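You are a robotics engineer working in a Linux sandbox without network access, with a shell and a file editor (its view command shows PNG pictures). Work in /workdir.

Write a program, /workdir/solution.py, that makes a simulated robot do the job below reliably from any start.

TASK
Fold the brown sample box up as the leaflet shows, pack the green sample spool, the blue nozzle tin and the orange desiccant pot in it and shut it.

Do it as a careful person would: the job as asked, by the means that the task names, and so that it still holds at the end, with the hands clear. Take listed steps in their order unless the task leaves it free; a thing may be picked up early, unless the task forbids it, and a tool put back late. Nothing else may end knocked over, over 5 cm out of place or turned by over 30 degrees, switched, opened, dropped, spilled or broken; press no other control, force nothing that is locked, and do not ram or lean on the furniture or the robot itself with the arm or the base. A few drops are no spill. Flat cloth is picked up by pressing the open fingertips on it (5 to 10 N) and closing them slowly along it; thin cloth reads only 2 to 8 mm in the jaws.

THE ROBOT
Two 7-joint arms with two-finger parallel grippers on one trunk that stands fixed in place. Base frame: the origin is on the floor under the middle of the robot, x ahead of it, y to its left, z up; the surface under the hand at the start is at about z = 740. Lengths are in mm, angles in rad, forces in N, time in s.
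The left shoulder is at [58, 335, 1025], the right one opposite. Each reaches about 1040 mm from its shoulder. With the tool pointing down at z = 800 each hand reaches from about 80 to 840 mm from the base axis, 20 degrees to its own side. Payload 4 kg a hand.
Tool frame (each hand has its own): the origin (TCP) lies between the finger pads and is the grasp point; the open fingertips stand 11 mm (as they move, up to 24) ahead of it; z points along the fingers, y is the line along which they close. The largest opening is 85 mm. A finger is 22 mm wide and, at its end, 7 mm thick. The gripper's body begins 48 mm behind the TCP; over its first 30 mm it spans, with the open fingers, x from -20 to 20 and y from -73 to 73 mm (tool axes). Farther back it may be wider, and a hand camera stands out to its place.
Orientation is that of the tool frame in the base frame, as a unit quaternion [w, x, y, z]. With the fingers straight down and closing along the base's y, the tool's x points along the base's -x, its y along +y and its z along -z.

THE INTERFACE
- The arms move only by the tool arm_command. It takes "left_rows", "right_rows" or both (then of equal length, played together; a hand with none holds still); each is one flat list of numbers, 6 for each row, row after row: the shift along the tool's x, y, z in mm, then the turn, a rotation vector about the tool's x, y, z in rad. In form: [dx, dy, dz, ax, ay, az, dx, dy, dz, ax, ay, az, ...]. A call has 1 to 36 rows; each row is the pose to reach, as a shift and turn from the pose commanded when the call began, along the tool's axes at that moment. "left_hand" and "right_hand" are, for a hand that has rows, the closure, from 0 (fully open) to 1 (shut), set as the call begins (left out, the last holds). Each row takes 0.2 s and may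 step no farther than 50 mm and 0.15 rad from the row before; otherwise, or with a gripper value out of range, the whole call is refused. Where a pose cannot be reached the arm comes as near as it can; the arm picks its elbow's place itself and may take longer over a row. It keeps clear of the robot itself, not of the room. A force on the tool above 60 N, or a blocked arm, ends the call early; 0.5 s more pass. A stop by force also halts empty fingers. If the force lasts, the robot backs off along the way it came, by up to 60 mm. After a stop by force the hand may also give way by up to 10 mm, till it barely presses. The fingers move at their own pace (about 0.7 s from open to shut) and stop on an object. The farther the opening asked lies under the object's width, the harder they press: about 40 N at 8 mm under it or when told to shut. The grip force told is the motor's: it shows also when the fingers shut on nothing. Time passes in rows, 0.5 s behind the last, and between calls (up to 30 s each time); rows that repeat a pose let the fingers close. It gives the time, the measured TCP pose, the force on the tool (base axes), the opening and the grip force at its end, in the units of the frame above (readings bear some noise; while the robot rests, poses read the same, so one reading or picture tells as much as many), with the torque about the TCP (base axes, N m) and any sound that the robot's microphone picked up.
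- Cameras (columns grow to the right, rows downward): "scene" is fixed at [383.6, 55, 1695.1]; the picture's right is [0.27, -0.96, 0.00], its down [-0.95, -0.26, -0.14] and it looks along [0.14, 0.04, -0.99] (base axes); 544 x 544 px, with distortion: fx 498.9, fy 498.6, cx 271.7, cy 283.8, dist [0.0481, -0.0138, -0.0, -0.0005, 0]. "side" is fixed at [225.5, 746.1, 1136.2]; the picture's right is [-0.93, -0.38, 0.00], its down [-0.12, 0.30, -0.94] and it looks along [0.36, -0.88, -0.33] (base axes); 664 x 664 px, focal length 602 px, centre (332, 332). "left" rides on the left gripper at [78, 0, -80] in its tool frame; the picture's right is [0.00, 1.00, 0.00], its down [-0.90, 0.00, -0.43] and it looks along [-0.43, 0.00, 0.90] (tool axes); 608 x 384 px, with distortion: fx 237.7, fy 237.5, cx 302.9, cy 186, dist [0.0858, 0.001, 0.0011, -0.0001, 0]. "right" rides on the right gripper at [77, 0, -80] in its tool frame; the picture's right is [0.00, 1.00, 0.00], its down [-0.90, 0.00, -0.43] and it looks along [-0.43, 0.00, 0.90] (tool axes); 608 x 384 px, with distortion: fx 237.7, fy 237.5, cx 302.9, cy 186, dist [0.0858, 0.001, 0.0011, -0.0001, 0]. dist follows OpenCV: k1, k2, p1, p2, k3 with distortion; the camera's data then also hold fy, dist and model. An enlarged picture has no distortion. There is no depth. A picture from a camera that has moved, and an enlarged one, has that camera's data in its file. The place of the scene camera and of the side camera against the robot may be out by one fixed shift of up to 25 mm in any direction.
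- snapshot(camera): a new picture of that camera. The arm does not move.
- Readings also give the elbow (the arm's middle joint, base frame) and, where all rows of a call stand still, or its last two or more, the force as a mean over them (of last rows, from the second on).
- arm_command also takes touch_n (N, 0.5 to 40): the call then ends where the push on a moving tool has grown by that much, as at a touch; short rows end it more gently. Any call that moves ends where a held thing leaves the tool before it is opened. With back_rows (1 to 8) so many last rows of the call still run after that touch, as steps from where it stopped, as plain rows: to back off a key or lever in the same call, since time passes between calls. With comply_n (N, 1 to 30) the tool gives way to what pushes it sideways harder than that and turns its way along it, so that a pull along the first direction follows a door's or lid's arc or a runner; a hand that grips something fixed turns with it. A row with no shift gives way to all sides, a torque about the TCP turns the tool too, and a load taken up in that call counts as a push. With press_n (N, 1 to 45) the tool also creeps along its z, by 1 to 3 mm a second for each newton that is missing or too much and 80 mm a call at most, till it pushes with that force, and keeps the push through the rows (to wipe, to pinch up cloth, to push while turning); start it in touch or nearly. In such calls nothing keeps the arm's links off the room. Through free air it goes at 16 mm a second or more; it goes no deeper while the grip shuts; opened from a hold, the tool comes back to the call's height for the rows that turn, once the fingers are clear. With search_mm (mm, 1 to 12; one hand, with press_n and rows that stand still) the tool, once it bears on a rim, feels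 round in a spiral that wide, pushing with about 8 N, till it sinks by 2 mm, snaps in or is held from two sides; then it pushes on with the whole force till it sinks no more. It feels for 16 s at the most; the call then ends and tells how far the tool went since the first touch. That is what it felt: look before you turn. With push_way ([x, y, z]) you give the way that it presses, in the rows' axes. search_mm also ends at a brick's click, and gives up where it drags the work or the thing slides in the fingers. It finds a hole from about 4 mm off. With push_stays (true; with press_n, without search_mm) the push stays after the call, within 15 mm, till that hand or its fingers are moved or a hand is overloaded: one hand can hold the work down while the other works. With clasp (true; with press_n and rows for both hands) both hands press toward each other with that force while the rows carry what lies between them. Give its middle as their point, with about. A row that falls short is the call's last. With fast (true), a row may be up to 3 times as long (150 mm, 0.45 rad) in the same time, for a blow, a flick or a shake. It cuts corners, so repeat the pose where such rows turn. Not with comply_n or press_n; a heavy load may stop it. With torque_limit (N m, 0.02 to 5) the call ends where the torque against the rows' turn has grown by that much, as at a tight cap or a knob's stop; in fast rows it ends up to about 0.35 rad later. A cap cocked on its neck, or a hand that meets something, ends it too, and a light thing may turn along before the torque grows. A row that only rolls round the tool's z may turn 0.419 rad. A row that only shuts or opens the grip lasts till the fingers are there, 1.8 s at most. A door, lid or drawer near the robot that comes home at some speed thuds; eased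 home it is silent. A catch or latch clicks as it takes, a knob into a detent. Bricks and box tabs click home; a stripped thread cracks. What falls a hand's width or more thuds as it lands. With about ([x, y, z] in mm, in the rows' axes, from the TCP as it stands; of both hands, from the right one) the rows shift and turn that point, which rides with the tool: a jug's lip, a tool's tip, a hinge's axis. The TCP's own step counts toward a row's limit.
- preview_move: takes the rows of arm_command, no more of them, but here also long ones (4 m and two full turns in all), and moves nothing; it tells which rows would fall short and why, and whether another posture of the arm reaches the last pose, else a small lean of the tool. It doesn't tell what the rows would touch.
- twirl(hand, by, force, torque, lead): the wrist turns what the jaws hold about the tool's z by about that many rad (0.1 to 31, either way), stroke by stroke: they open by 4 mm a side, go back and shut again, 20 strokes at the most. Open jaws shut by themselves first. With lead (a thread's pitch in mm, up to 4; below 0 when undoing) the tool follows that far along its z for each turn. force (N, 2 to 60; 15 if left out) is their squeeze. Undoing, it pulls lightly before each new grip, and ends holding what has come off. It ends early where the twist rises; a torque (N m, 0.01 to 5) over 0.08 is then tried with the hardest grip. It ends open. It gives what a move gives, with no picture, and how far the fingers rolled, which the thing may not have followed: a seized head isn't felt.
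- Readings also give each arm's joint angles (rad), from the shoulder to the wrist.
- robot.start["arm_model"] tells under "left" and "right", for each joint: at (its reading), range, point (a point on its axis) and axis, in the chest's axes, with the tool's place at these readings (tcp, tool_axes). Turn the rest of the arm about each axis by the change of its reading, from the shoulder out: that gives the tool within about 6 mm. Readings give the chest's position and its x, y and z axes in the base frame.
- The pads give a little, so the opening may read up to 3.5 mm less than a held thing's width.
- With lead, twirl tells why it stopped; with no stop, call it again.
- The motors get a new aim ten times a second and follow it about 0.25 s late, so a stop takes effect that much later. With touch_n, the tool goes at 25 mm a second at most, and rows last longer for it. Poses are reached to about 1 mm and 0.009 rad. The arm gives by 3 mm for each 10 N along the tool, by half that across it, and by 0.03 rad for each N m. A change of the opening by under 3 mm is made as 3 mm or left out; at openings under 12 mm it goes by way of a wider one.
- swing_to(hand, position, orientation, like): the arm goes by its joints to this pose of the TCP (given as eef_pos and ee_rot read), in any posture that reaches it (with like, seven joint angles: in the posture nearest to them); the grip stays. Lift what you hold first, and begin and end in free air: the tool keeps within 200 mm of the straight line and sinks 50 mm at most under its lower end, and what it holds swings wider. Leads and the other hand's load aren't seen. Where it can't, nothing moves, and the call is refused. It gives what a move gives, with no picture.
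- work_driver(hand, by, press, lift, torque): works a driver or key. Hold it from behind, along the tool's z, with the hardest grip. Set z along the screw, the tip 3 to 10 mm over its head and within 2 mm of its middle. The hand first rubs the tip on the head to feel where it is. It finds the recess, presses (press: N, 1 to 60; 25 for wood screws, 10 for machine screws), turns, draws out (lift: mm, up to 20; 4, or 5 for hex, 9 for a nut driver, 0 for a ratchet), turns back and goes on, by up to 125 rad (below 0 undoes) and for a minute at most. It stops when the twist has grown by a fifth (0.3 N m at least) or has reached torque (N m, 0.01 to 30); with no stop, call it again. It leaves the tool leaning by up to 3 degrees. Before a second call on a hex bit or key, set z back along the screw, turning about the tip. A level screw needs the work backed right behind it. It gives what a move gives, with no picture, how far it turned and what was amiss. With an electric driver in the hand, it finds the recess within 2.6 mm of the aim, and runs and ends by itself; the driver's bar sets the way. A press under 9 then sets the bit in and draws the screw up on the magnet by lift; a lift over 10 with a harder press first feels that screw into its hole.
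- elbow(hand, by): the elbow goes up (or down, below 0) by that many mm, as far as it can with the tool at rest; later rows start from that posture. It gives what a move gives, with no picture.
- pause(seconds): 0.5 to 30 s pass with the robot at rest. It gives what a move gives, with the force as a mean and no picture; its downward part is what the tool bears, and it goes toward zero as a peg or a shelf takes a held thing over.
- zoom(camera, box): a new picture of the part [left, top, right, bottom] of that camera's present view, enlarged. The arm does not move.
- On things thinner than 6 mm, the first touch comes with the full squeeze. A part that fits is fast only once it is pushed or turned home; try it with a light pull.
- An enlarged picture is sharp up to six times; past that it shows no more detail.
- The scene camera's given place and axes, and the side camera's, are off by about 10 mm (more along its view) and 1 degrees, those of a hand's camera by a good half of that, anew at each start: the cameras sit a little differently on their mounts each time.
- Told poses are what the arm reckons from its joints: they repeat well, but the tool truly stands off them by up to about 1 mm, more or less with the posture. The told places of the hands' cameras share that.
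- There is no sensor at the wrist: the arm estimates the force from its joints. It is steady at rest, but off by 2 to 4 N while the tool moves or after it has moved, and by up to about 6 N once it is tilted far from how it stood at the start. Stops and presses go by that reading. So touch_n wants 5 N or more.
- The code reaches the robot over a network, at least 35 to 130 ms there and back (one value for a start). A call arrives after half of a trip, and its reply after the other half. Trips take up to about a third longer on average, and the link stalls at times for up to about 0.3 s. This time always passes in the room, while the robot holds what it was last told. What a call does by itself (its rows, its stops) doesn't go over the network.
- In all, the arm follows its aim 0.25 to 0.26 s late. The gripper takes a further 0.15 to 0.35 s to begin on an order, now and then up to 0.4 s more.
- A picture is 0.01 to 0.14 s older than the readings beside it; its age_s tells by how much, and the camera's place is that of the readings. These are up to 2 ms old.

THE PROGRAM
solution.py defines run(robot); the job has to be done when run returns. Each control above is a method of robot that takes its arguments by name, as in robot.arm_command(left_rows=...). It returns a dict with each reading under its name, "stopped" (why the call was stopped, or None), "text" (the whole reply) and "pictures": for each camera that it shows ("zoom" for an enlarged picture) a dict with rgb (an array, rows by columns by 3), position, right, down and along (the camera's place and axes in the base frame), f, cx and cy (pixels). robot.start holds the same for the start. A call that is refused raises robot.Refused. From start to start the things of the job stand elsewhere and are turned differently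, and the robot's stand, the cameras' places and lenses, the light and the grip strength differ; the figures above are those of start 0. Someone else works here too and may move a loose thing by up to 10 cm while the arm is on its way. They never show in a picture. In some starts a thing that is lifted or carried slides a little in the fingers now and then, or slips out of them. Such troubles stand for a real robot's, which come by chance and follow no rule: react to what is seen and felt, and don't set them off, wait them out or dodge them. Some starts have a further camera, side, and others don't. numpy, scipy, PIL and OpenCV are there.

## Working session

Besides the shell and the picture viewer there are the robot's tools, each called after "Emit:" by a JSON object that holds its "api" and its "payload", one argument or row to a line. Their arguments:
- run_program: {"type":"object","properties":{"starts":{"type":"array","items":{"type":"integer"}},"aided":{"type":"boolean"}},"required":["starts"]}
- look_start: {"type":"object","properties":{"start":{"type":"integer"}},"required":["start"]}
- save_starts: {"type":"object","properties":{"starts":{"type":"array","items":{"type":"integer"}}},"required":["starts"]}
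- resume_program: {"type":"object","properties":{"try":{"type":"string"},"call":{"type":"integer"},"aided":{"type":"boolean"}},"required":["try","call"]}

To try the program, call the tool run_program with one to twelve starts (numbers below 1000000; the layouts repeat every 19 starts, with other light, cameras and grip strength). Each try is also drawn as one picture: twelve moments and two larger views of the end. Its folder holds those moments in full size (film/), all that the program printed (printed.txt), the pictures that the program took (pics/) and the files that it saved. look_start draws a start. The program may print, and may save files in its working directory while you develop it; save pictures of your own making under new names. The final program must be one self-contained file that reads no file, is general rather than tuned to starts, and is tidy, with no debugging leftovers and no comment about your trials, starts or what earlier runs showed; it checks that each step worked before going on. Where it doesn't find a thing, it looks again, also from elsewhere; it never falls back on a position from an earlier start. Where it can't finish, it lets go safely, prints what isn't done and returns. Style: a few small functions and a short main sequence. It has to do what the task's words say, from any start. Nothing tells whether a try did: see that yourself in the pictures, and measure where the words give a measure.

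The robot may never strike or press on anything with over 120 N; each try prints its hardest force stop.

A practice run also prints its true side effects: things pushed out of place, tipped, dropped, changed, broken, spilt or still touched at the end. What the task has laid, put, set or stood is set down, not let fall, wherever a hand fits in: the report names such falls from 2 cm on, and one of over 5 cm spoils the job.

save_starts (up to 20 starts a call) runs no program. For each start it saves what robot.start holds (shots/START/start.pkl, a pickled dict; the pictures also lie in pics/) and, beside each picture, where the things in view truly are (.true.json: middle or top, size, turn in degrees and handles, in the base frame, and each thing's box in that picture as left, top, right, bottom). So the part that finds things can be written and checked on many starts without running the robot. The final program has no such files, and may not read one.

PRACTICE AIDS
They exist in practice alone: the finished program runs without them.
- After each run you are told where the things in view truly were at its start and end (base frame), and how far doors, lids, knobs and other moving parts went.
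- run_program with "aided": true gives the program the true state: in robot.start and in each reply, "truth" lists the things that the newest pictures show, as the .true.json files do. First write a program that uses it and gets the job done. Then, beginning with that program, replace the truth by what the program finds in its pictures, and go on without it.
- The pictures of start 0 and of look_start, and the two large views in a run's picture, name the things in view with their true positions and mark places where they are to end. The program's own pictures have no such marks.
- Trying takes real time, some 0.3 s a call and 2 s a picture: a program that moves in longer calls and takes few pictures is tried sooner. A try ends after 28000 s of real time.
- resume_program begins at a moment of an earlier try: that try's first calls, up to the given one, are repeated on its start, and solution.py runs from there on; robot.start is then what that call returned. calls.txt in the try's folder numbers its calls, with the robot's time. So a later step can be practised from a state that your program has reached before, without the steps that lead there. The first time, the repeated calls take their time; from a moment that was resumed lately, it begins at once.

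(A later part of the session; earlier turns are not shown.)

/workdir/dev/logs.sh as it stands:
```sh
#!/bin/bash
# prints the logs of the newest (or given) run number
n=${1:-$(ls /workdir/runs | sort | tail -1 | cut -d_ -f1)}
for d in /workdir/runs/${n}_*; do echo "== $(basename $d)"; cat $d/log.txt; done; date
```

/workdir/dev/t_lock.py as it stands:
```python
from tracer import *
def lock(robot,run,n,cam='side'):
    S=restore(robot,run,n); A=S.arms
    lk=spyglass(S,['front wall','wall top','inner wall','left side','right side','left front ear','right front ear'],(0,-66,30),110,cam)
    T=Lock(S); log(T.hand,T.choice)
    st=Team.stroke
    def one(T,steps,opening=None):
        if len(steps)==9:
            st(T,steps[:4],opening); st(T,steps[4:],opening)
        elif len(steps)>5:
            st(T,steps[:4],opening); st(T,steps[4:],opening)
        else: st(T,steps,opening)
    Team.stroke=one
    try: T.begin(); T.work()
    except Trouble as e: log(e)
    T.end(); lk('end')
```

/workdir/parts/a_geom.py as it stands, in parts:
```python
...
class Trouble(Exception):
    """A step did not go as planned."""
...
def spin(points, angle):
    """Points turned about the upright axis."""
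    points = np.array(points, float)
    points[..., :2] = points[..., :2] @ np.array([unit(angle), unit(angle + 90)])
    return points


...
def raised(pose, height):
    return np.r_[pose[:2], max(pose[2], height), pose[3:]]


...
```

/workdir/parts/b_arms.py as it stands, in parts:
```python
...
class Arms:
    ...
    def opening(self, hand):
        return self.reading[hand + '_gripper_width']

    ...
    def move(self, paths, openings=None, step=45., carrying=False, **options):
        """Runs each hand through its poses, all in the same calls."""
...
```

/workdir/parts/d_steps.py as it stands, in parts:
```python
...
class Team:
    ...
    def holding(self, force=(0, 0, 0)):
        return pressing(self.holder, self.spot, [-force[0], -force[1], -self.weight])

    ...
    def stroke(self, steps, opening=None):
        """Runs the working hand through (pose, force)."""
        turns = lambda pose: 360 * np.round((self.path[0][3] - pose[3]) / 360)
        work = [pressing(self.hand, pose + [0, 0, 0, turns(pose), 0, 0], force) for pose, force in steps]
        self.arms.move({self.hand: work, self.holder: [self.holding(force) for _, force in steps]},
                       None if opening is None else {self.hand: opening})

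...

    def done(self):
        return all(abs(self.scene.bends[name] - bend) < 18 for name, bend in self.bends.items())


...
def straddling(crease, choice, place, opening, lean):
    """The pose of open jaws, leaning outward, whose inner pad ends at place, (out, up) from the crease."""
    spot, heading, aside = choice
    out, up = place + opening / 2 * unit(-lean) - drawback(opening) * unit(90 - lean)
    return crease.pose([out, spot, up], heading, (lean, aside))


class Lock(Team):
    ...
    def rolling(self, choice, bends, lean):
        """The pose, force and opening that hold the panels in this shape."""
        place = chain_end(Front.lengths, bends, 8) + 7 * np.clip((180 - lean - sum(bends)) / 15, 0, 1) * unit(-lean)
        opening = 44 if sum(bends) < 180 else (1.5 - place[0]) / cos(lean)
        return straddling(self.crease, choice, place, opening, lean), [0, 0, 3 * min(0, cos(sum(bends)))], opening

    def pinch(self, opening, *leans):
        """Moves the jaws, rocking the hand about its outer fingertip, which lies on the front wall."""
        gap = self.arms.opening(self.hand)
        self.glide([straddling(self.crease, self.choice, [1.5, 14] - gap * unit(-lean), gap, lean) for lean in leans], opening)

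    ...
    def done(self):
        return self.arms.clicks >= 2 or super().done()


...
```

Emit:
{"api": "resume_program", "payload": {
  "try": "073_start1",
  "call": 130,
  "aided": true
}}

```text
start 1: the program ran to its end; ended at 334 s after 42 calls; force stops 0; side effects: none; picture: runs/079_start1/film.png
truly, at the start (base frame, mm): brown sample box middle [498.0, 44.0, 741.0], turned -94.0 degrees; green sample spool middle [534.0, 223.0, 752.0], turned 136.0 degrees; brown sample box inside top [499.0, 44.0, 743.0], turned -94.0 degrees; blue nozzle tin middle [514.0, -198.0, 750.0], turned -149.0 degrees; orange desiccant pot middle [360.0, -187.0, 754.0], turned -66.0 degrees; brown sample box left side middle [506.0, 156.0, 741.0], turned to 0.0 degrees (shut 90.0, open 0.0); brown sample box left back ear middle [595.0, 149.0, 741.0], turned to 0.0 degrees (shut 90.0, open 0.0); brown sample box left front ear middle [415.0, 163.0, 741.0], turned to -0.0 degrees (shut 90.0, open 0.0); brown sample box right side middle [489.0, -68.0, 741.0], turned to 0.0 degrees (shut 90.0, open 0.0); brown sample box right back ear middle [578.0, -74.0, 741.0], turned to 0.0 degrees (shut 90.0, open 0.0); brown sample box right front ear middle [398.0, -60.0, 741.0], turned to -0.0 degrees (shut 90.0, open 0.0); brown sample box front wall middle [408.0, 51.0, 741.0], turned to -0.0 degrees (shut 90.0, open 0.0); brown sample box back wall middle [587.0, 37.0, 741.0], turned to -0.0 degrees (shut 90.0, open 0.0); brown sample box left lid wing middle [682.0, 132.0, 741.0], turned to 0.0 degrees (shut 90.0, open 0.0); brown sample box wall top middle [384.0, 53.0, 741.0], turned to -0.0 degrees (shut 90.0, open 0.0); brown sample box inner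 wall middle [361.0, 55.0, 741.0], turned to 0.0 degrees (shut 90.0, open 0.0)
truly, at the end (base frame, mm): brown sample box middle [497.0, 46.0, 741.0], turned -95.0 degrees; green sample spool middle [534.0, 223.0, 752.0], turned 136.0 degrees; brown sample box inside top [499.0, 46.0, 743.0], turned -95.0 degrees; blue nozzle tin middle [514.0, -198.0, 750.0], turned -149.0 degrees; orange desiccant pot middle [360.0, -187.0, 754.0], turned -66.0 degrees; yellow cloth middle [563.0, 529.0, 758.0], its own corners [[491.0, 599.0, 743.0], [561.0, 522.0, 743.0], [688.0, 484.0, 743.0], [494.0, 516.0, 743.0]], 25% lying open; brown sample box left front ear middle [435.0, 118.0, 763.0], turned to 84.7 degrees (shut 90.0, open 0.0); brown sample box left side middle [505.0, 138.0, 762.0], turned to 87.0 degrees (shut 90.0, open 0.0); planet carrier middle [619.0, -546.0, 758.0], turned -81.0 degrees; brown sample box inner wall middle [422.0, 52.0, 792.0], turned to 35.2 degrees (shut 90.0, open 0.0); brown sample box wall top middle [405.0, 53.0, 777.0], turned to 56.6 degrees (shut 90.0, open 0.0); ring gear middle [579.0, -672.0, 754.0], turned -108.0 degrees; brown sample box front wall middle [416.0, 53.0, 758.0], turned to 52.2 degrees (shut 90.0, open 0.0); brown sample box left back ear middle [571.0, 109.0, 763.0], turned to 84.0 degrees (shut 90.0, open 0.0); brown sample box right side middle [490.0, -45.0, 762.0], turned to 90.7 degrees (shut 90.0, open 0.0); brown sample box right front ear middle [426.0, -14.0, 762.0], turned to 88.1 degrees (shut 90.0, open 0.0)
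truly, parts that move: brown sample box left side turns from 90 (shut) to 0 (open) degrees: 0 at the start, 0 to 90.7 on the way, 87 at the end; brown sample box left back ear turns from 90 (shut) to 0 (open) degrees: 0 at the start, 0 to 84 on the way, 84 at the end; brown sample box left front ear turns from 90 (shut) to 0 (open) degrees: -0 at the start, -0 to 95.6 on the way, 84.7 at the end; brown sample box right side turns from 90 (shut) to 0 (open) degrees: 0 at the start, 0 to 91 on the way, 90.7 at the end; brown sample box right back ear turns from 90 (shut) to 0 (open) degrees: 0 at the start, 0 to 88.9 on the way, 88.9 at the end; brown sample box right front ear turns from 90 (shut) to 0 (open) degrees: -0 at the start, -0 to 95.8 on the way, 88.1 at the end; brown sample box front wall turns from 90 (shut) to 0 (open) degrees: -0 at the start, -0 to 90.9 on the way, 52.2 at the end; brown sample box back wall turns from 90 (shut) to 0 (open) degrees: -0 at the start, -0 to 0.3 on the way, 0 at the end
```

```bash
cd /workdir; dev/logs.sh; tail -5 $(ls -dt runs/* | head -1)/printed.txt
```

```text
== 079_start1
rest
    t307  fw=91 top=98 iw=49 r [0.4 0.3 4.5] w24.8/4N
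shut
    t309  fw=90 top=97 iw=58 r [0.  0.5 3.4] w20.7/21N
wait
    t311  fw=89 top=97 iw=59 r [0.  0.4 3.4] w20.7/21N
reorder 3
    t314  fw=88 top=97 iw=60 r [ 0.3 -0.6  3.5] w20.4/19N
reorder 0
    t315  fw=88 top=97 iw=61 r [ 0.3 -0.6  3.5] w20.4/18N
rock
    t316  fw=88 top=96 iw=61 r [ 0.2 -0.6  3.2] w19.2/17N
    t318  fw=88 top=96 iw=61 r [ 0.3 -0.5  3. ] w18.9/15N
back
    t320  fw=89 top=95 iw=62 r [ 0.5 -0.7  5.4] w19.2/17N
pull
    t321  fw=88 top=95 iw=63 r [-0.4 10.4  7.5] w19.2/16N
    t322  fw=88 top=95 iw=63 r [ 0.  -0.7  5.3] w19.2/16N
    t326  fw=52 top=57 iw=35 r [-0.5 -2.3  4.6] w70.7/0N
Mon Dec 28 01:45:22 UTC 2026
```

```bash
cd /workdir
python3 - <<'EOF'
p='parts/d_steps.py'; s=open(p).read()
a=s.index("    def pinch(self, opening, *leans):"); b=s.index("    def done(self):\n        return self.arms.clicks")
s=s[:a]+'''    def pinch(self, opening, pull=0.):
        """Moves the jaws on the doubled wall, while the hand pulls it outward and a little up."""
        width = self.arms.opening(self.hand)
        pose = straddling(self.crease, self.choice, [1.5 - width, 17], width, 0)
        self.stroke([(pose, spin([pull, 0, pull / 4], self.crease.yaw))] * 4, opening)

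    def work(self):
        self.arms.clicks = 0
        for stage in self.stages:
            steps = [self.rolling(self.choice, *shape) for shape in stage]
            self.stroke([step[:2] for step in steps + steps[-1:] * 2], steps[-1][2])
        for _ in range(8):
            self.pinch(self.arms.opening(self.hand) + 5, 14)
            self.pinch(0, 14)
            if self.arms.opening(self.hand) < 12.5:
                break
        self.pinch(0)
        floor, self.spot = self.spot, self.later[0]
        self.arms.move({self.holder: [floor, raised(floor, 62), raised(self.spot, 62), self.spot, self.holding()]})
        for _ in range(4):
            self.pinch(15)
            if self.arms.clicks >= 2:
                return
            self.pinch(0)
        self.pinch(70)
        raise Trouble('the tabs do not click')

'''+s[b:]
s=s.replace("self.choice, [1.5 - width, 17], width, 0)","self.choice, np.array([1.5 - width, 17]), width, 0)")
open(p,'w').write(s)
p='dev/t_lock.py'; s=open(p).read()
s=s.replace("A=S.arms\n","A=S.arms; S.brief=1\n")
open(p,'w').write(s)
EOF
cat > solution.py <<'EOF'
import sys; sys.path.insert(0,'/workdir/dev')
from t_lock import *
def run(robot):
    c=robot.pause(seconds=.5)['clock']
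    lock(robot,*(('065',113) if c<268 else ('073_start24',129) if c<278 else ('073_start1',130,'scene')))
EOF
```

```text
(no output)
```

Emit:
{"api": "resume_program", "payload": {
  "try": "073_start1",
  "call": 130,
  "aided": true
}}

```text
start 1: the program ran to its end; ended at 346 s after 68 calls; force stops 0; side effects: none; picture: runs/080_start1/film.png
truly, at the start (base frame, mm): brown sample box middle [498.0, 44.0, 741.0], turned -94.0 degrees; green sample spool middle [534.0, 223.0, 752.0], turned 136.0 degrees; brown sample box inside top [499.0, 44.0, 743.0], turned -94.0 degrees; blue nozzle tin middle [514.0, -198.0, 750.0], turned -149.0 degrees; orange desiccant pot middle [360.0, -187.0, 754.0], turned -66.0 degrees; brown sample box left side middle [506.0, 156.0, 741.0], turned to 0.0 degrees (shut 90.0, open 0.0); brown sample box left back ear middle [595.0, 149.0, 741.0], turned to 0.0 degrees (shut 90.0, open 0.0); brown sample box left front ear middle [415.0, 163.0, 741.0], turned to -0.0 degrees (shut 90.0, open 0.0); brown sample box right side middle [489.0, -68.0, 741.0], turned to 0.0 degrees (shut 90.0, open 0.0); brown sample box right back ear middle [578.0, -74.0, 741.0], turned to 0.0 degrees (shut 90.0, open 0.0); brown sample box right front ear middle [398.0, -60.0, 741.0], turned to -0.0 degrees (shut 90.0, open 0.0); brown sample box front wall middle [408.0, 51.0, 741.0], turned to -0.0 degrees (shut 90.0, open 0.0); brown sample box back wall middle [587.0, 37.0, 741.0], turned to -0.0 degrees (shut 90.0, open 0.0); brown sample box left lid wing middle [682.0, 132.0, 741.0], turned to 0.0 degrees (shut 90.0, open 0.0); brown sample box wall top middle [384.0, 53.0, 741.0], turned to -0.0 degrees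 (shut 90.0, open 0.0); brown sample box inner wall middle [361.0, 55.0, 741.0], turned to 0.0 degrees (shut 90.0, open 0.0)
truly, at the end (base frame, mm): brown sample box middle [497.0, 47.0, 742.0], turned -95.0 degrees; green sample spool middle [534.0, 223.0, 752.0], turned 136.0 degrees; brown sample box inside top [499.0, 47.0, 743.0], turned -95.0 degrees; blue nozzle tin middle [514.0, -198.0, 750.0], turned -149.0 degrees; orange desiccant pot middle [360.0, -187.0, 754.0], turned -66.0 degrees; yellow cloth middle [563.0, 529.0, 758.0], its own corners [[491.0, 599.0, 743.0], [561.0, 522.0, 743.0], [688.0, 484.0, 743.0], [494.0, 516.0, 743.0]], 25% lying open; brown sample box left front ear middle [437.0, 119.0, 762.0], turned to 89.5 degrees (shut 90.0, open 0.0); brown sample box left side middle [505.0, 138.0, 762.0], turned to 90.2 degrees (shut 90.0, open 0.0); planet carrier middle [619.0, -546.0, 758.0], turned -81.0 degrees; brown sample box wall top middle [431.0, 53.0, 782.0], turned to 95.2 degrees (shut 90.0, open 0.0); ring gear middle [579.0, -672.0, 754.0], turned -108.0 degrees; brown sample box front wall middle [428.0, 53.0, 762.0], turned to 89.4 degrees (shut 90.0, open 0.0); brown sample box inner wall middle [435.0, 53.0, 762.0], turned to 85.2 degrees (shut 90.0, open 0.0); brown sample box left back ear middle [571.0, 109.0, 762.0], turned to 84.0 degrees (shut 90.0, open 0.0); brown sample box right side middle [489.0, -44.0, 762.0], turned to 90.6 degrees (shut 90.0, open 0.0); brown sample box right front ear middle [426.0, -12.0, 762.0], turned to 89.5 degrees (shut 90.0, open 0.0)
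truly, parts that move: brown sample box left side turns from 90 (shut) to 0 (open) degrees: 0 at the start, 0 to 90.6 on the way, 90.2 at the end; brown sample box left back ear turns from 90 (shut) to 0 (open) degrees: 0 at the start, 0 to 84 on the way, 84 at the end; brown sample box left front ear turns from 90 (shut) to 0 (open) degrees: -0 at the start, -0 to 95.6 on the way, 89.5 at the end; brown sample box right side turns from 90 (shut) to 0 (open) degrees: 0 at the start, 0 to 91 on the way, 90.6 at the end; brown sample box right back ear turns from 90 (shut) to 0 (open) degrees: 0 at the start, 0 to 88.9 on the way, 88.8 at the end; brown sample box right front ear turns from 90 (shut) to 0 (open) degrees: -0 at the start, -0 to 95.2 on the way, 89.5 at the end; brown sample box front wall turns from 90 (shut) to 0 (open) degrees: -0 at the start, -0 to 90.9 on the way, 89.4 at the end; brown sample box back wall turns from 90 (shut) to 0 (open) degrees: -0 at the start, -0.7 to 0.3 on the way, -0.3 at the end
```

```bash
cd /workdir; dev/logs.sh; tail -5 $(ls -dt runs/* | head -1)/printed.txt
```

```text
== 080_start1
right (35, 90, 10)
    t299  fw=91 top=29 iw=10 LS=85 RS=91 LFE=91 RFE=90 r [ 0.8 -0.3  0.5] w43.7/0N
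    t301  fw=91 top=60 iw=18 LS=85 RS=91 LFE=96 RFE=94 r [0.5 0.7 2.9] w45.5/1N
    t302  fw=91 top=86 iw=18 LS=89 RS=91 LFE=95 RFE=95 r [0.6 0.4 3.2] w42.2/2N
   t303 #148 stopped in row 3 (right hand): the held thing left the tool; the comma
    t304  fw=91 top=98 iw=21 LS=91 RS=91 LFE=93 RFE=94 r [0.2 0.9 2.5] w34.8/2N
    t306  fw=91 top=98 iw=36 LS=91 RS=91 LFE=92 RFE=92 r [-0.3  1.4  1.6] w30.0/2N
    t308  fw=91 top=98 iw=49 LS=91 RS=91 LFE=91 RFE=91 r [-0.   1.2  1.6] w24.8/2N
    t309  fw=90 top=98 iw=56 LS=91 RS=91 LFE=90 RFE=90 r [-0.4  4.4  0.9] w30.7/3N
    t310  fw=88 top=97 iw=61 LS=91 RS=91 LFE=90 RFE=90 r [-0.3  5.6  1.9] w20.0/22N
    t312  fw=88 top=96 iw=61 LS=91 RS=91 LFE=90 RFE=90 r [-0.6  7.   1.2] w26.6/4N
    t313  fw=88 top=93 iw=66 LS=91 RS=91 LFE=90 RFE=90 r [-0.8  7.2  2. ] w19.2/22N
    t315  fw=88 top=92 iw=68 LS=91 RS=91 LFE=90 RFE=90 r [-1.   6.6  1.6] w25.9/4N
    t316  fw=88 top=89 iw=73 LS=91 RS=91 LFE=90 RFE=90 r [-1.   6.8  2.2] w18.1/22N
    t318  fw=88 top=88 iw=74 LS=90 RS=91 LFE=90 RFE=90 r [-1.   7.1  1.5] w24.8/4N
    t319  fw=88 top=84 iw=80 LS=90 RS=91 LFE=90 RFE=90 r [-0.9  7.1  2.7] w16.6/22N
    t320  fw=88 top=84 iw=81 LS=90 RS=91 LFE=90 RFE=90 r [-1.2  7.1  2.1] w23.7/4N
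    t322  fw=88 top=80 iw=86 LS=90 RS=91 LFE=90 RFE=90 r [-0.8  6.9  2.7] w15.5/21N
    t323  fw=88 top=80 iw=87 LS=90 RS=91 LFE=90 RFE=90 r [-1.2  7.   2.3] w22.6/4N
    t325  fw=89 top=76 iw=93 LS=90 RS=91 LFE=90 RFE=90 r [-1.2  6.9  2.7] w14.4/22N
    t326  fw=89 top=75 iw=95 LS=90 RS=91 LFE=90 RFE=90 r [-1.3  6.8  2.2] w21.1/4N
    t328  fw=89 top=72 iw=101 LS=90 RS=91 LFE=90 RFE=90 r [-1.   6.9  2.6] w12.9/22N
    t329  fw=89 top=71 iw=103 LS=90 RS=91 LFE=90 RFE=90 r [-0.7  6.7  1.5] w19.6/5N
    t330  fw=90 top=70 iw=110 LS=90 RS=91 LFE=90 RFE=90 r [-1.2  6.5  1.7] w10.0/20N
    t332  fw=90 top=71 iw=109 LS=90 RS=91 LFE=90 RFE=90 r [-1.3  0.7  1.2] w9.6/22N
   t334 #189  heard: click, click
    t337  fw=89 top=95 iw=85 LS=90 RS=91 LFE=90 RFE=90 r [-1.1 -1.2 -0.8] w14.4/0N
    t346 end fw=89 top=95 iw=85 LS=90 RS=91 LFE=90 RFE=90 r [-0.8 -0.6 -1.5] w44.4/0N
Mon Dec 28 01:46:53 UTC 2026
```

```bash
cd /workdir; sed -i 's|spin(\[pull, 0, pull / 4\], self.crease.yaw)|spin([pull, 0, pull * 0.6], self.crease.yaw)|; s|self.arms.opening(self.hand) + 5, 14)|self.arms.opening(self.hand) + 4, 16)|; s|self.pinch(0, 14)|self.pinch(0, 16)|' parts/d_steps.py; grep -n "pinch" parts/d_steps.py
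```

```text
226:    """One hand rolls the inner wall over the ears and pinches it; the other then presses its tabs home."""
244:    def pinch(self, opening, pull=0.):
256:            self.pinch(self.arms.opening(self.hand) + 4, 16)
257:            self.pinch(0, 16)
260:        self.pinch(0)
264:            self.pinch(15)
267:            self.pinch(0)
268:        self.pinch(70)
```

Emit:
{"api": "resume_program", "payload": {
  "try": "073_start1",
  "call": 130,
  "aided": true
}}

```text
start 1: the program ran to its end; ended at 362 s after 83 calls; force stops 0; side effects: none; picture: runs/081_start1/film.png
truly, at the start (base frame, mm): brown sample box middle [498.0, 44.0, 741.0], turned -94.0 degrees; green sample spool middle [534.0, 223.0, 752.0], turned 136.0 degrees; brown sample box inside top [499.0, 44.0, 743.0], turned -94.0 degrees; blue nozzle tin middle [514.0, -198.0, 750.0], turned -149.0 degrees; orange desiccant pot middle [360.0, -187.0, 754.0], turned -66.0 degrees; brown sample box left side middle [506.0, 156.0, 741.0], turned to 0.0 degrees (shut 90.0, open 0.0); brown sample box left back ear middle [595.0, 149.0, 741.0], turned to 0.0 degrees (shut 90.0, open 0.0); brown sample box left front ear middle [415.0, 163.0, 741.0], turned to -0.0 degrees (shut 90.0, open 0.0); brown sample box right side middle [489.0, -68.0, 741.0], turned to 0.0 degrees (shut 90.0, open 0.0); brown sample box right back ear middle [578.0, -74.0, 741.0], turned to 0.0 degrees (shut 90.0, open 0.0); brown sample box right front ear middle [398.0, -60.0, 741.0], turned to -0.0 degrees (shut 90.0, open 0.0); brown sample box front wall middle [408.0, 51.0, 741.0], turned to -0.0 degrees (shut 90.0, open 0.0); brown sample box back wall middle [587.0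, 37.0, 741.0], turned to -0.0 degrees (shut 90.0, open 0.0); brown sample box left lid wing middle [682.0, 132.0, 741.0], turned to 0.0 degrees (shut 90.0, open 0.0); brown sample box wall top middle [384.0, 53.0, 741.0], turned to -0.0 degrees (shut 90.0, open 0.0); brown sample box inner wall middle [361.0, 55.0, 741.0], turned to 0.0 degrees (shut 90.0, open 0.0)
truly, at the end (base frame, mm): brown sample box middle [502.0, 45.0, 742.0], turned -98.0 degrees; green sample spool middle [534.0, 223.0, 752.0], turned 136.0 degrees; brown sample box inside top [504.0, 45.0, 743.0], turned -98.0 degrees; blue nozzle tin middle [514.0, -198.0, 750.0], turned -149.0 degrees; orange desiccant pot middle [360.0, -187.0, 754.0], turned -66.0 degrees; yellow cloth middle [563.0, 529.0, 758.0], its own corners [[491.0, 599.0, 743.0], [561.0, 522.0, 743.0], [688.0, 484.0, 743.0], [494.0, 516.0, 743.0]], 25% lying open; brown sample box left front ear middle [444.0, 121.0, 763.0], turned to 84.8 degrees (shut 90.0, open 0.0); brown sample box left side middle [515.0, 137.0, 762.0], turned to 87.1 degrees (shut 90.0, open 0.0); planet carrier middle [619.0, -546.0, 758.0], turned -81.0 degrees; brown sample box wall top middle [410.0, 58.0, 777.0], turned to 56.1 degrees (shut 90.0, open 0.0); brown sample box inner wall middle [429.0, 55.0, 789.0], turned to 45.4 degrees (shut 90.0, open 0.0); brown sample box front wall middle [421.0, 56.0, 758.0], turned to 52.3 degrees (shut 90.0, open 0.0); ring gear middle [579.0, -672.0, 754.0], turned -108.0 degrees; brown sample box left back ear middle [579.0, 104.0, 763.0], turned to 83.9 degrees (shut 90.0, open 0.0); brown sample box right side middle [490.0, -45.0, 762.0], turned to 90.6 degrees (shut 90.0, open 0.0); brown sample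 box right front ear middle [428.0, -11.0, 762.0], turned to 88.2 degrees (shut 90.0, open 0.0)
truly, parts that move: brown sample box left side turns from 90 (shut) to 0 (open) degrees: 0 at the start, 0 to 90.7 on the way, 87.1 at the end; brown sample box left back ear turns from 90 (shut) to 0 (open) degrees: 0 at the start, 0 to 84 on the way, 83.9 at the end; brown sample box left front ear turns from 90 (shut) to 0 (open) degrees: -0 at the start, -0 to 95.7 on the way, 84.8 at the end; brown sample box right side turns from 90 (shut) to 0 (open) degrees: 0 at the start, 0 to 91 on the way, 90.6 at the end; brown sample box right back ear turns from 90 (shut) to 0 (open) degrees: 0 at the start, 0 to 88.9 on the way, 88.8 at the end; brown sample box right front ear turns from 90 (shut) to 0 (open) degrees: -0 at the start, -0 to 95.2 on the way, 88.2 at the end; brown sample box front wall turns from 90 (shut) to 0 (open) degrees: -0 at the start, -0 to 90.9 on the way, 52.3 at the end; brown sample box back wall turns from 90 (shut) to 0 (open) degrees: -0 at the start, -0 to 0.4 on the way, -0 at the end
```

```bash
cd /workdir; dev/logs.sh | tail -n +9; tail -5 $(ls -dt runs/* | head -1)/printed.txt
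```

```text
    t308  fw=88 top=98 iw=53 LS=90 RS=91 LFE=90 RFE=90 r [0.8 0.1 1.2] w24.1/4N
    t310  fw=88 top=97 iw=55 LS=90 RS=91 LFE=89 RFE=90 r [-1.2  4.5  1.9] w30.0/3N
    t311  fw=88 top=96 iw=61 LS=90 RS=91 LFE=90 RFE=90 r [-1.2  6.1  2.3] w18.5/22N
    t312  fw=88 top=96 iw=61 LS=90 RS=91 LFE=90 RFE=90 r [-1.5  8.1  1.6] w24.8/6N
    t314  fw=88 top=96 iw=62 LS=90 RS=91 LFE=90 RFE=90 r [-2.   7.9  2.2] w18.5/22N
    t315  fw=88 top=96 iw=62 LS=90 RS=91 LFE=90 RFE=90 r [-1.9  6.9  1.8] w25.2/5N
    t317  fw=88 top=95 iw=63 LS=90 RS=91 LFE=90 RFE=90 r [-2.   7.4  2.4] w18.1/22N
    t318  fw=88 top=95 iw=64 LS=90 RS=91 LFE=90 RFE=90 r [-2.2  7.2  2.2] w24.1/4N
    t320  fw=88 top=94 iw=64 LS=90 RS=91 LFE=90 RFE=90 r [-2.3  7.8  2.7] w18.1/22N
    t321  fw=88 top=94 iw=65 LS=90 RS=91 LFE=90 RFE=90 r [-2.1  7.2  2.2] w23.7/4N
    t323  fw=88 top=93 iw=66 LS=90 RS=91 LFE=90 RFE=90 r [-2.1  7.7  2.5] w17.8/22N
    t324  fw=88 top=93 iw=66 LS=90 RS=91 LFE=90 RFE=90 r [-2.4  7.2  2.4] w23.7/4N
    t325  fw=88 top=92 iw=67 LS=90 RS=91 LFE=90 RFE=90 r [-2.4  7.7  3. ] w17.8/22N
    t327  fw=88 top=90 iw=70 LS=90 RS=91 LFE=89 RFE=90 r [-2.4  6.5  2.7] w24.1/4N
    t328  fw=88 top=88 iw=74 LS=90 RS=91 LFE=90 RFE=90 r [-2.5  7.   3.3] w16.6/22N
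    t330  fw=88 top=87 iw=76 LS=90 RS=91 LFE=89 RFE=90 r [-2.5  7.3  3.1] w22.6/4N
    t331  fw=88 top=85 iw=79 LS=90 RS=91 LFE=89 RFE=90 r [-2.4  7.5  3.3] w15.9/22N
    t333  fw=88 top=84 iw=80 LS=89 RS=91 LFE=89 RFE=90 r [-3.3 -0.3  5.8] w15.9/22N
    t337  fw=88 top=85 iw=78 LS=89 RS=91 LFE=89 RFE=90 r [-3.4 -0.1  5.5] w16.3/17N
    t339  fw=88 top=85 iw=78 LS=89 RS=91 LFE=89 RFE=90 r [-3.4 -0.4  5.4] w16.3/22N
    t342  fw=88 top=86 iw=77 LS=89 RS=91 LFE=89 RFE=90 r [-3.3 -0.4  4.6] w16.6/3N
    t344  fw=88 top=86 iw=77 LS=89 RS=91 LFE=89 RFE=90 r [-3.7 -0.4  3.9] w16.6/19N
    t346  fw=88 top=86 iw=77 LS=89 RS=91 LFE=89 RFE=90 r [-3.7 -0.4  4.1] w16.6/4N
    t348  fw=88 top=86 iw=77 LS=89 RS=91 LFE=89 RFE=90 r [-3.8 -0.4  4.2] w16.6/22N
    t350  fw=88 top=87 iw=76 LS=89 RS=91 LFE=89 RFE=90 r [-3.5 -0.4  3.5] w17.0/4N
    t352  fw=88 top=87 iw=76 LS=89 RS=91 LFE=89 RFE=90 r [-3.5 -0.6  3.5] w17.0/19N
    t354  fw=88 top=89 iw=73 LS=89 RS=91 LFE=89 RFE=90 r [-3.3 -0.5  3.1] w70.3/0N
the tabs do not click
    t361 end fw=52 top=56 iw=45 LS=87 RS=91 LFE=85 RFE=88 r [-1.8 -1.1 -1.4] w70.3/0N
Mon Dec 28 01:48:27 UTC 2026
```

```bash
cd /workdir; python3 - <<'EOF'
p='parts/d_steps.py'; s=open(p).read()
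s=s.replace("spin([pull, 0, pull * 0.6], self.crease.yaw)","spin([pull, 0, 0], self.crease.yaw)")
s=s.replace("np.array([1.5 - width, 17]), width, 0)","np.array([1.5 - width, 6]), width, 0)")
s=s.replace("""        for _ in range(8):
            self.pinch(self.arms.opening(self.hand) + 4, 16)
            self.pinch(0, 16)
            if self.arms.opening(self.hand) < 12.5:
                break
""","""        self.pinch(29)
        for _ in range(8):
            self.pinch(0, 14)
            if self.arms.opening(self.hand) < 12.5:
                break
            self.pinch(self.arms.opening(self.hand) + 4, 14)
""")
s=s.replace("while the hand pulls it outward and a little up.","low down, while the hand pulls it outward.")
open(p,'w').write(s)
EOF
```

```text
(no output)
```

Emit:
{"api": "resume_program", "payload": {
  "try": "073_start1",
  "call": 130,
  "aided": true
}}

```text
start 1: the program ran to its end; ended at 334 s after 51 calls; force stops 0; side effects: none; picture: runs/082_start1/film.png
truly, at the start (base frame, mm): brown sample box middle [498.0, 44.0, 741.0], turned -94.0 degrees; green sample spool middle [534.0, 223.0, 752.0], turned 136.0 degrees; brown sample box inside top [499.0, 44.0, 743.0], turned -94.0 degrees; blue nozzle tin middle [514.0, -198.0, 750.0], turned -149.0 degrees; orange desiccant pot middle [360.0, -187.0, 754.0], turned -66.0 degrees; brown sample box left side middle [506.0, 156.0, 741.0], turned to 0.0 degrees (shut 90.0, open 0.0); brown sample box left back ear middle [595.0, 149.0, 741.0], turned to 0.0 degrees (shut 90.0, open 0.0); brown sample box left front ear middle [415.0, 163.0, 741.0], turned to -0.0 degrees (shut 90.0, open 0.0); brown sample box right side middle [489.0, -68.0, 741.0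], turned to 0.0 degrees (shut 90.0, open 0.0); brown sample box right back ear middle [578.0, -74.0, 741.0], turned to 0.0 degrees (shut 90.0, open 0.0); brown sample box right front ear middle [398.0, -60.0, 741.0], turned to -0.0 degrees (shut 90.0, open 0.0); brown sample box front wall middle [408.0, 51.0, 741.0], turned to -0.0 degrees (shut 90.0, open 0.0); brown sample box back wall middle [587.0, 37.0, 741.0], turned to -0.0 degrees (shut 90.0, open 0.0); brown sample box left lid wing middle [682.0, 132.0, 741.0], turned to 0.0 degrees (shut 90.0, open 0.0); brown sample box wall top middle [384.0, 53.0, 741.0], turned to -0.0 degrees (shut 90.0, open 0.0); brown sample box inner wall middle [361.0, 55.0, 741.0], turned to 0.0 degrees (shut 90.0, open 0.0)
truly, at the end (base frame, mm): brown sample box middle [497.0, 47.0, 742.0], turned -95.0 degrees; green sample spool middle [534.0, 223.0, 752.0], turned 136.0 degrees; brown sample box inside top [499.0, 47.0, 743.0], turned -95.0 degrees; blue nozzle tin middle [514.0, -198.0, 750.0], turned -149.0 degrees; orange desiccant pot middle [360.0, -187.0, 754.0], turned -66.0 degrees; yellow cloth middle [563.0, 529.0, 758.0], its own corners [[491.0, 599.0, 743.0], [561.0, 522.0, 743.0], [688.0, 484.0, 743.0], [494.0, 516.0, 743.0]], 25% lying open; brown sample box left front ear middle [437.0, 118.0, 762.0], turned to 89.5 degrees (shut 90.0, open 0.0); brown sample box left side middle [505.0, 138.0, 762.0], turned to 90.1 degrees (shut 90.0, open 0.0); planet carrier middle [619.0, -546.0, 758.0], turned -81.0 degrees; brown sample box wall top middle [432.0, 53.0, 782.0], turned to 95.2 degrees (shut 90.0, open 0.0); ring gear middle [579.0, -672.0, 754.0], turned -108.0 degrees; brown sample box front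 wall middle [428.0, 53.0, 762.0], turned to 89.3 degrees (shut 90.0, open 0.0); brown sample box inner wall middle [435.0, 52.0, 762.0], turned to 83.8 degrees (shut 90.0, open 0.0); brown sample box left back ear middle [571.0, 109.0, 762.0], turned to 84.0 degrees (shut 90.0, open 0.0); brown sample box right side middle [490.0, -44.0, 762.0], turned to 90.6 degrees (shut 90.0, open 0.0); brown sample box right front ear middle [426.0, -13.0, 762.0], turned to 89.5 degrees (shut 90.0, open 0.0)
truly, parts that move: brown sample box left side turns from 90 (shut) to 0 (open) degrees: 0 at the start, 0 to 90.7 on the way, 90.1 at the end; brown sample box left back ear turns from 90 (shut) to 0 (open) degrees: 0 at the start, 0 to 84 on the way, 84 at the end; brown sample box left front ear turns from 90 (shut) to 0 (open) degrees: -0 at the start, -0 to 95.5 on the way, 89.5 at the end; brown sample box right side turns from 90 (shut) to 0 (open) degrees: 0 at the start, 0 to 91 on the way, 90.6 at the end; brown sample box right back ear turns from 90 (shut) to 0 (open) degrees: 0 at the start, 0 to 88.9 on the way, 88.8 at the end; brown sample box right front ear turns from 90 (shut) to 0 (open) degrees: -0 at the start, -0 to 94.8 on the way, 89.5 at the end; brown sample box front wall turns from 90 (shut) to 0 (open) degrees: -0 at the start, -0 to 90.9 on the way, 89.3 at the end; brown sample box back wall turns from 90 (shut) to 0 (open) degrees: -0 at the start, -0.5 to 0.3 on the way, -0.3 at the end
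```

```bash
cd /workdir; dev/logs.sh | tail -n +9; tail -5 $(ls -dt runs/* | head -1)/printed.txt
```

```text
    t309  fw=91 top=98 iw=51 LS=91 RS=91 LFE=90 RFE=91 r [0.9 2.5 2.2] w29.6/2N
    t310  fw=88 top=96 iw=62 LS=90 RS=91 LFE=90 RFE=90 r [0.5 7.9 5. ] w23.7/18N
    t312  fw=88 top=94 iw=64 LS=90 RS=91 LFE=90 RFE=90 r [0.2 7.7 4.1] w29.2/3N
    t313  fw=88 top=86 iw=78 LS=90 RS=91 LFE=90 RFE=90 r [0.2 6.9 5.1] w20.4/21N
    t315  fw=88 top=83 iw=82 LS=90 RS=91 LFE=90 RFE=90 r [-0.   6.9  4. ] w26.3/3N
    t316  fw=89 top=73 iw=98 LS=90 RS=91 LFE=90 RFE=90 r [0.3 6.1 4.9] w15.2/22N
   t318 #166  heard: click, click
    t318  fw=90 top=81 iw=99 LS=90 RS=91 LFE=90 RFE=90 r [0.8 3.8 2. ] w20.0/2N
    t319  fw=90 top=81 iw=99 LS=90 RS=91 LFE=90 RFE=90 r [0.8 6.9 2.2] w9.2/22N
    t321  fw=90 top=81 iw=99 LS=90 RS=91 LFE=90 RFE=90 r [ 1.1  0.9 -0.2] w9.2/22N
    t325  fw=89 top=95 iw=84 LS=90 RS=91 LFE=90 RFE=90 r [ 0.4 -0.9 -0. ] w15.2/0N
    t334 end fw=89 top=95 iw=84 LS=90 RS=91 LFE=90 RFE=90 r [-0.7  0.9 -0.6] w44.4/0N
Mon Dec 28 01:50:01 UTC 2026
```

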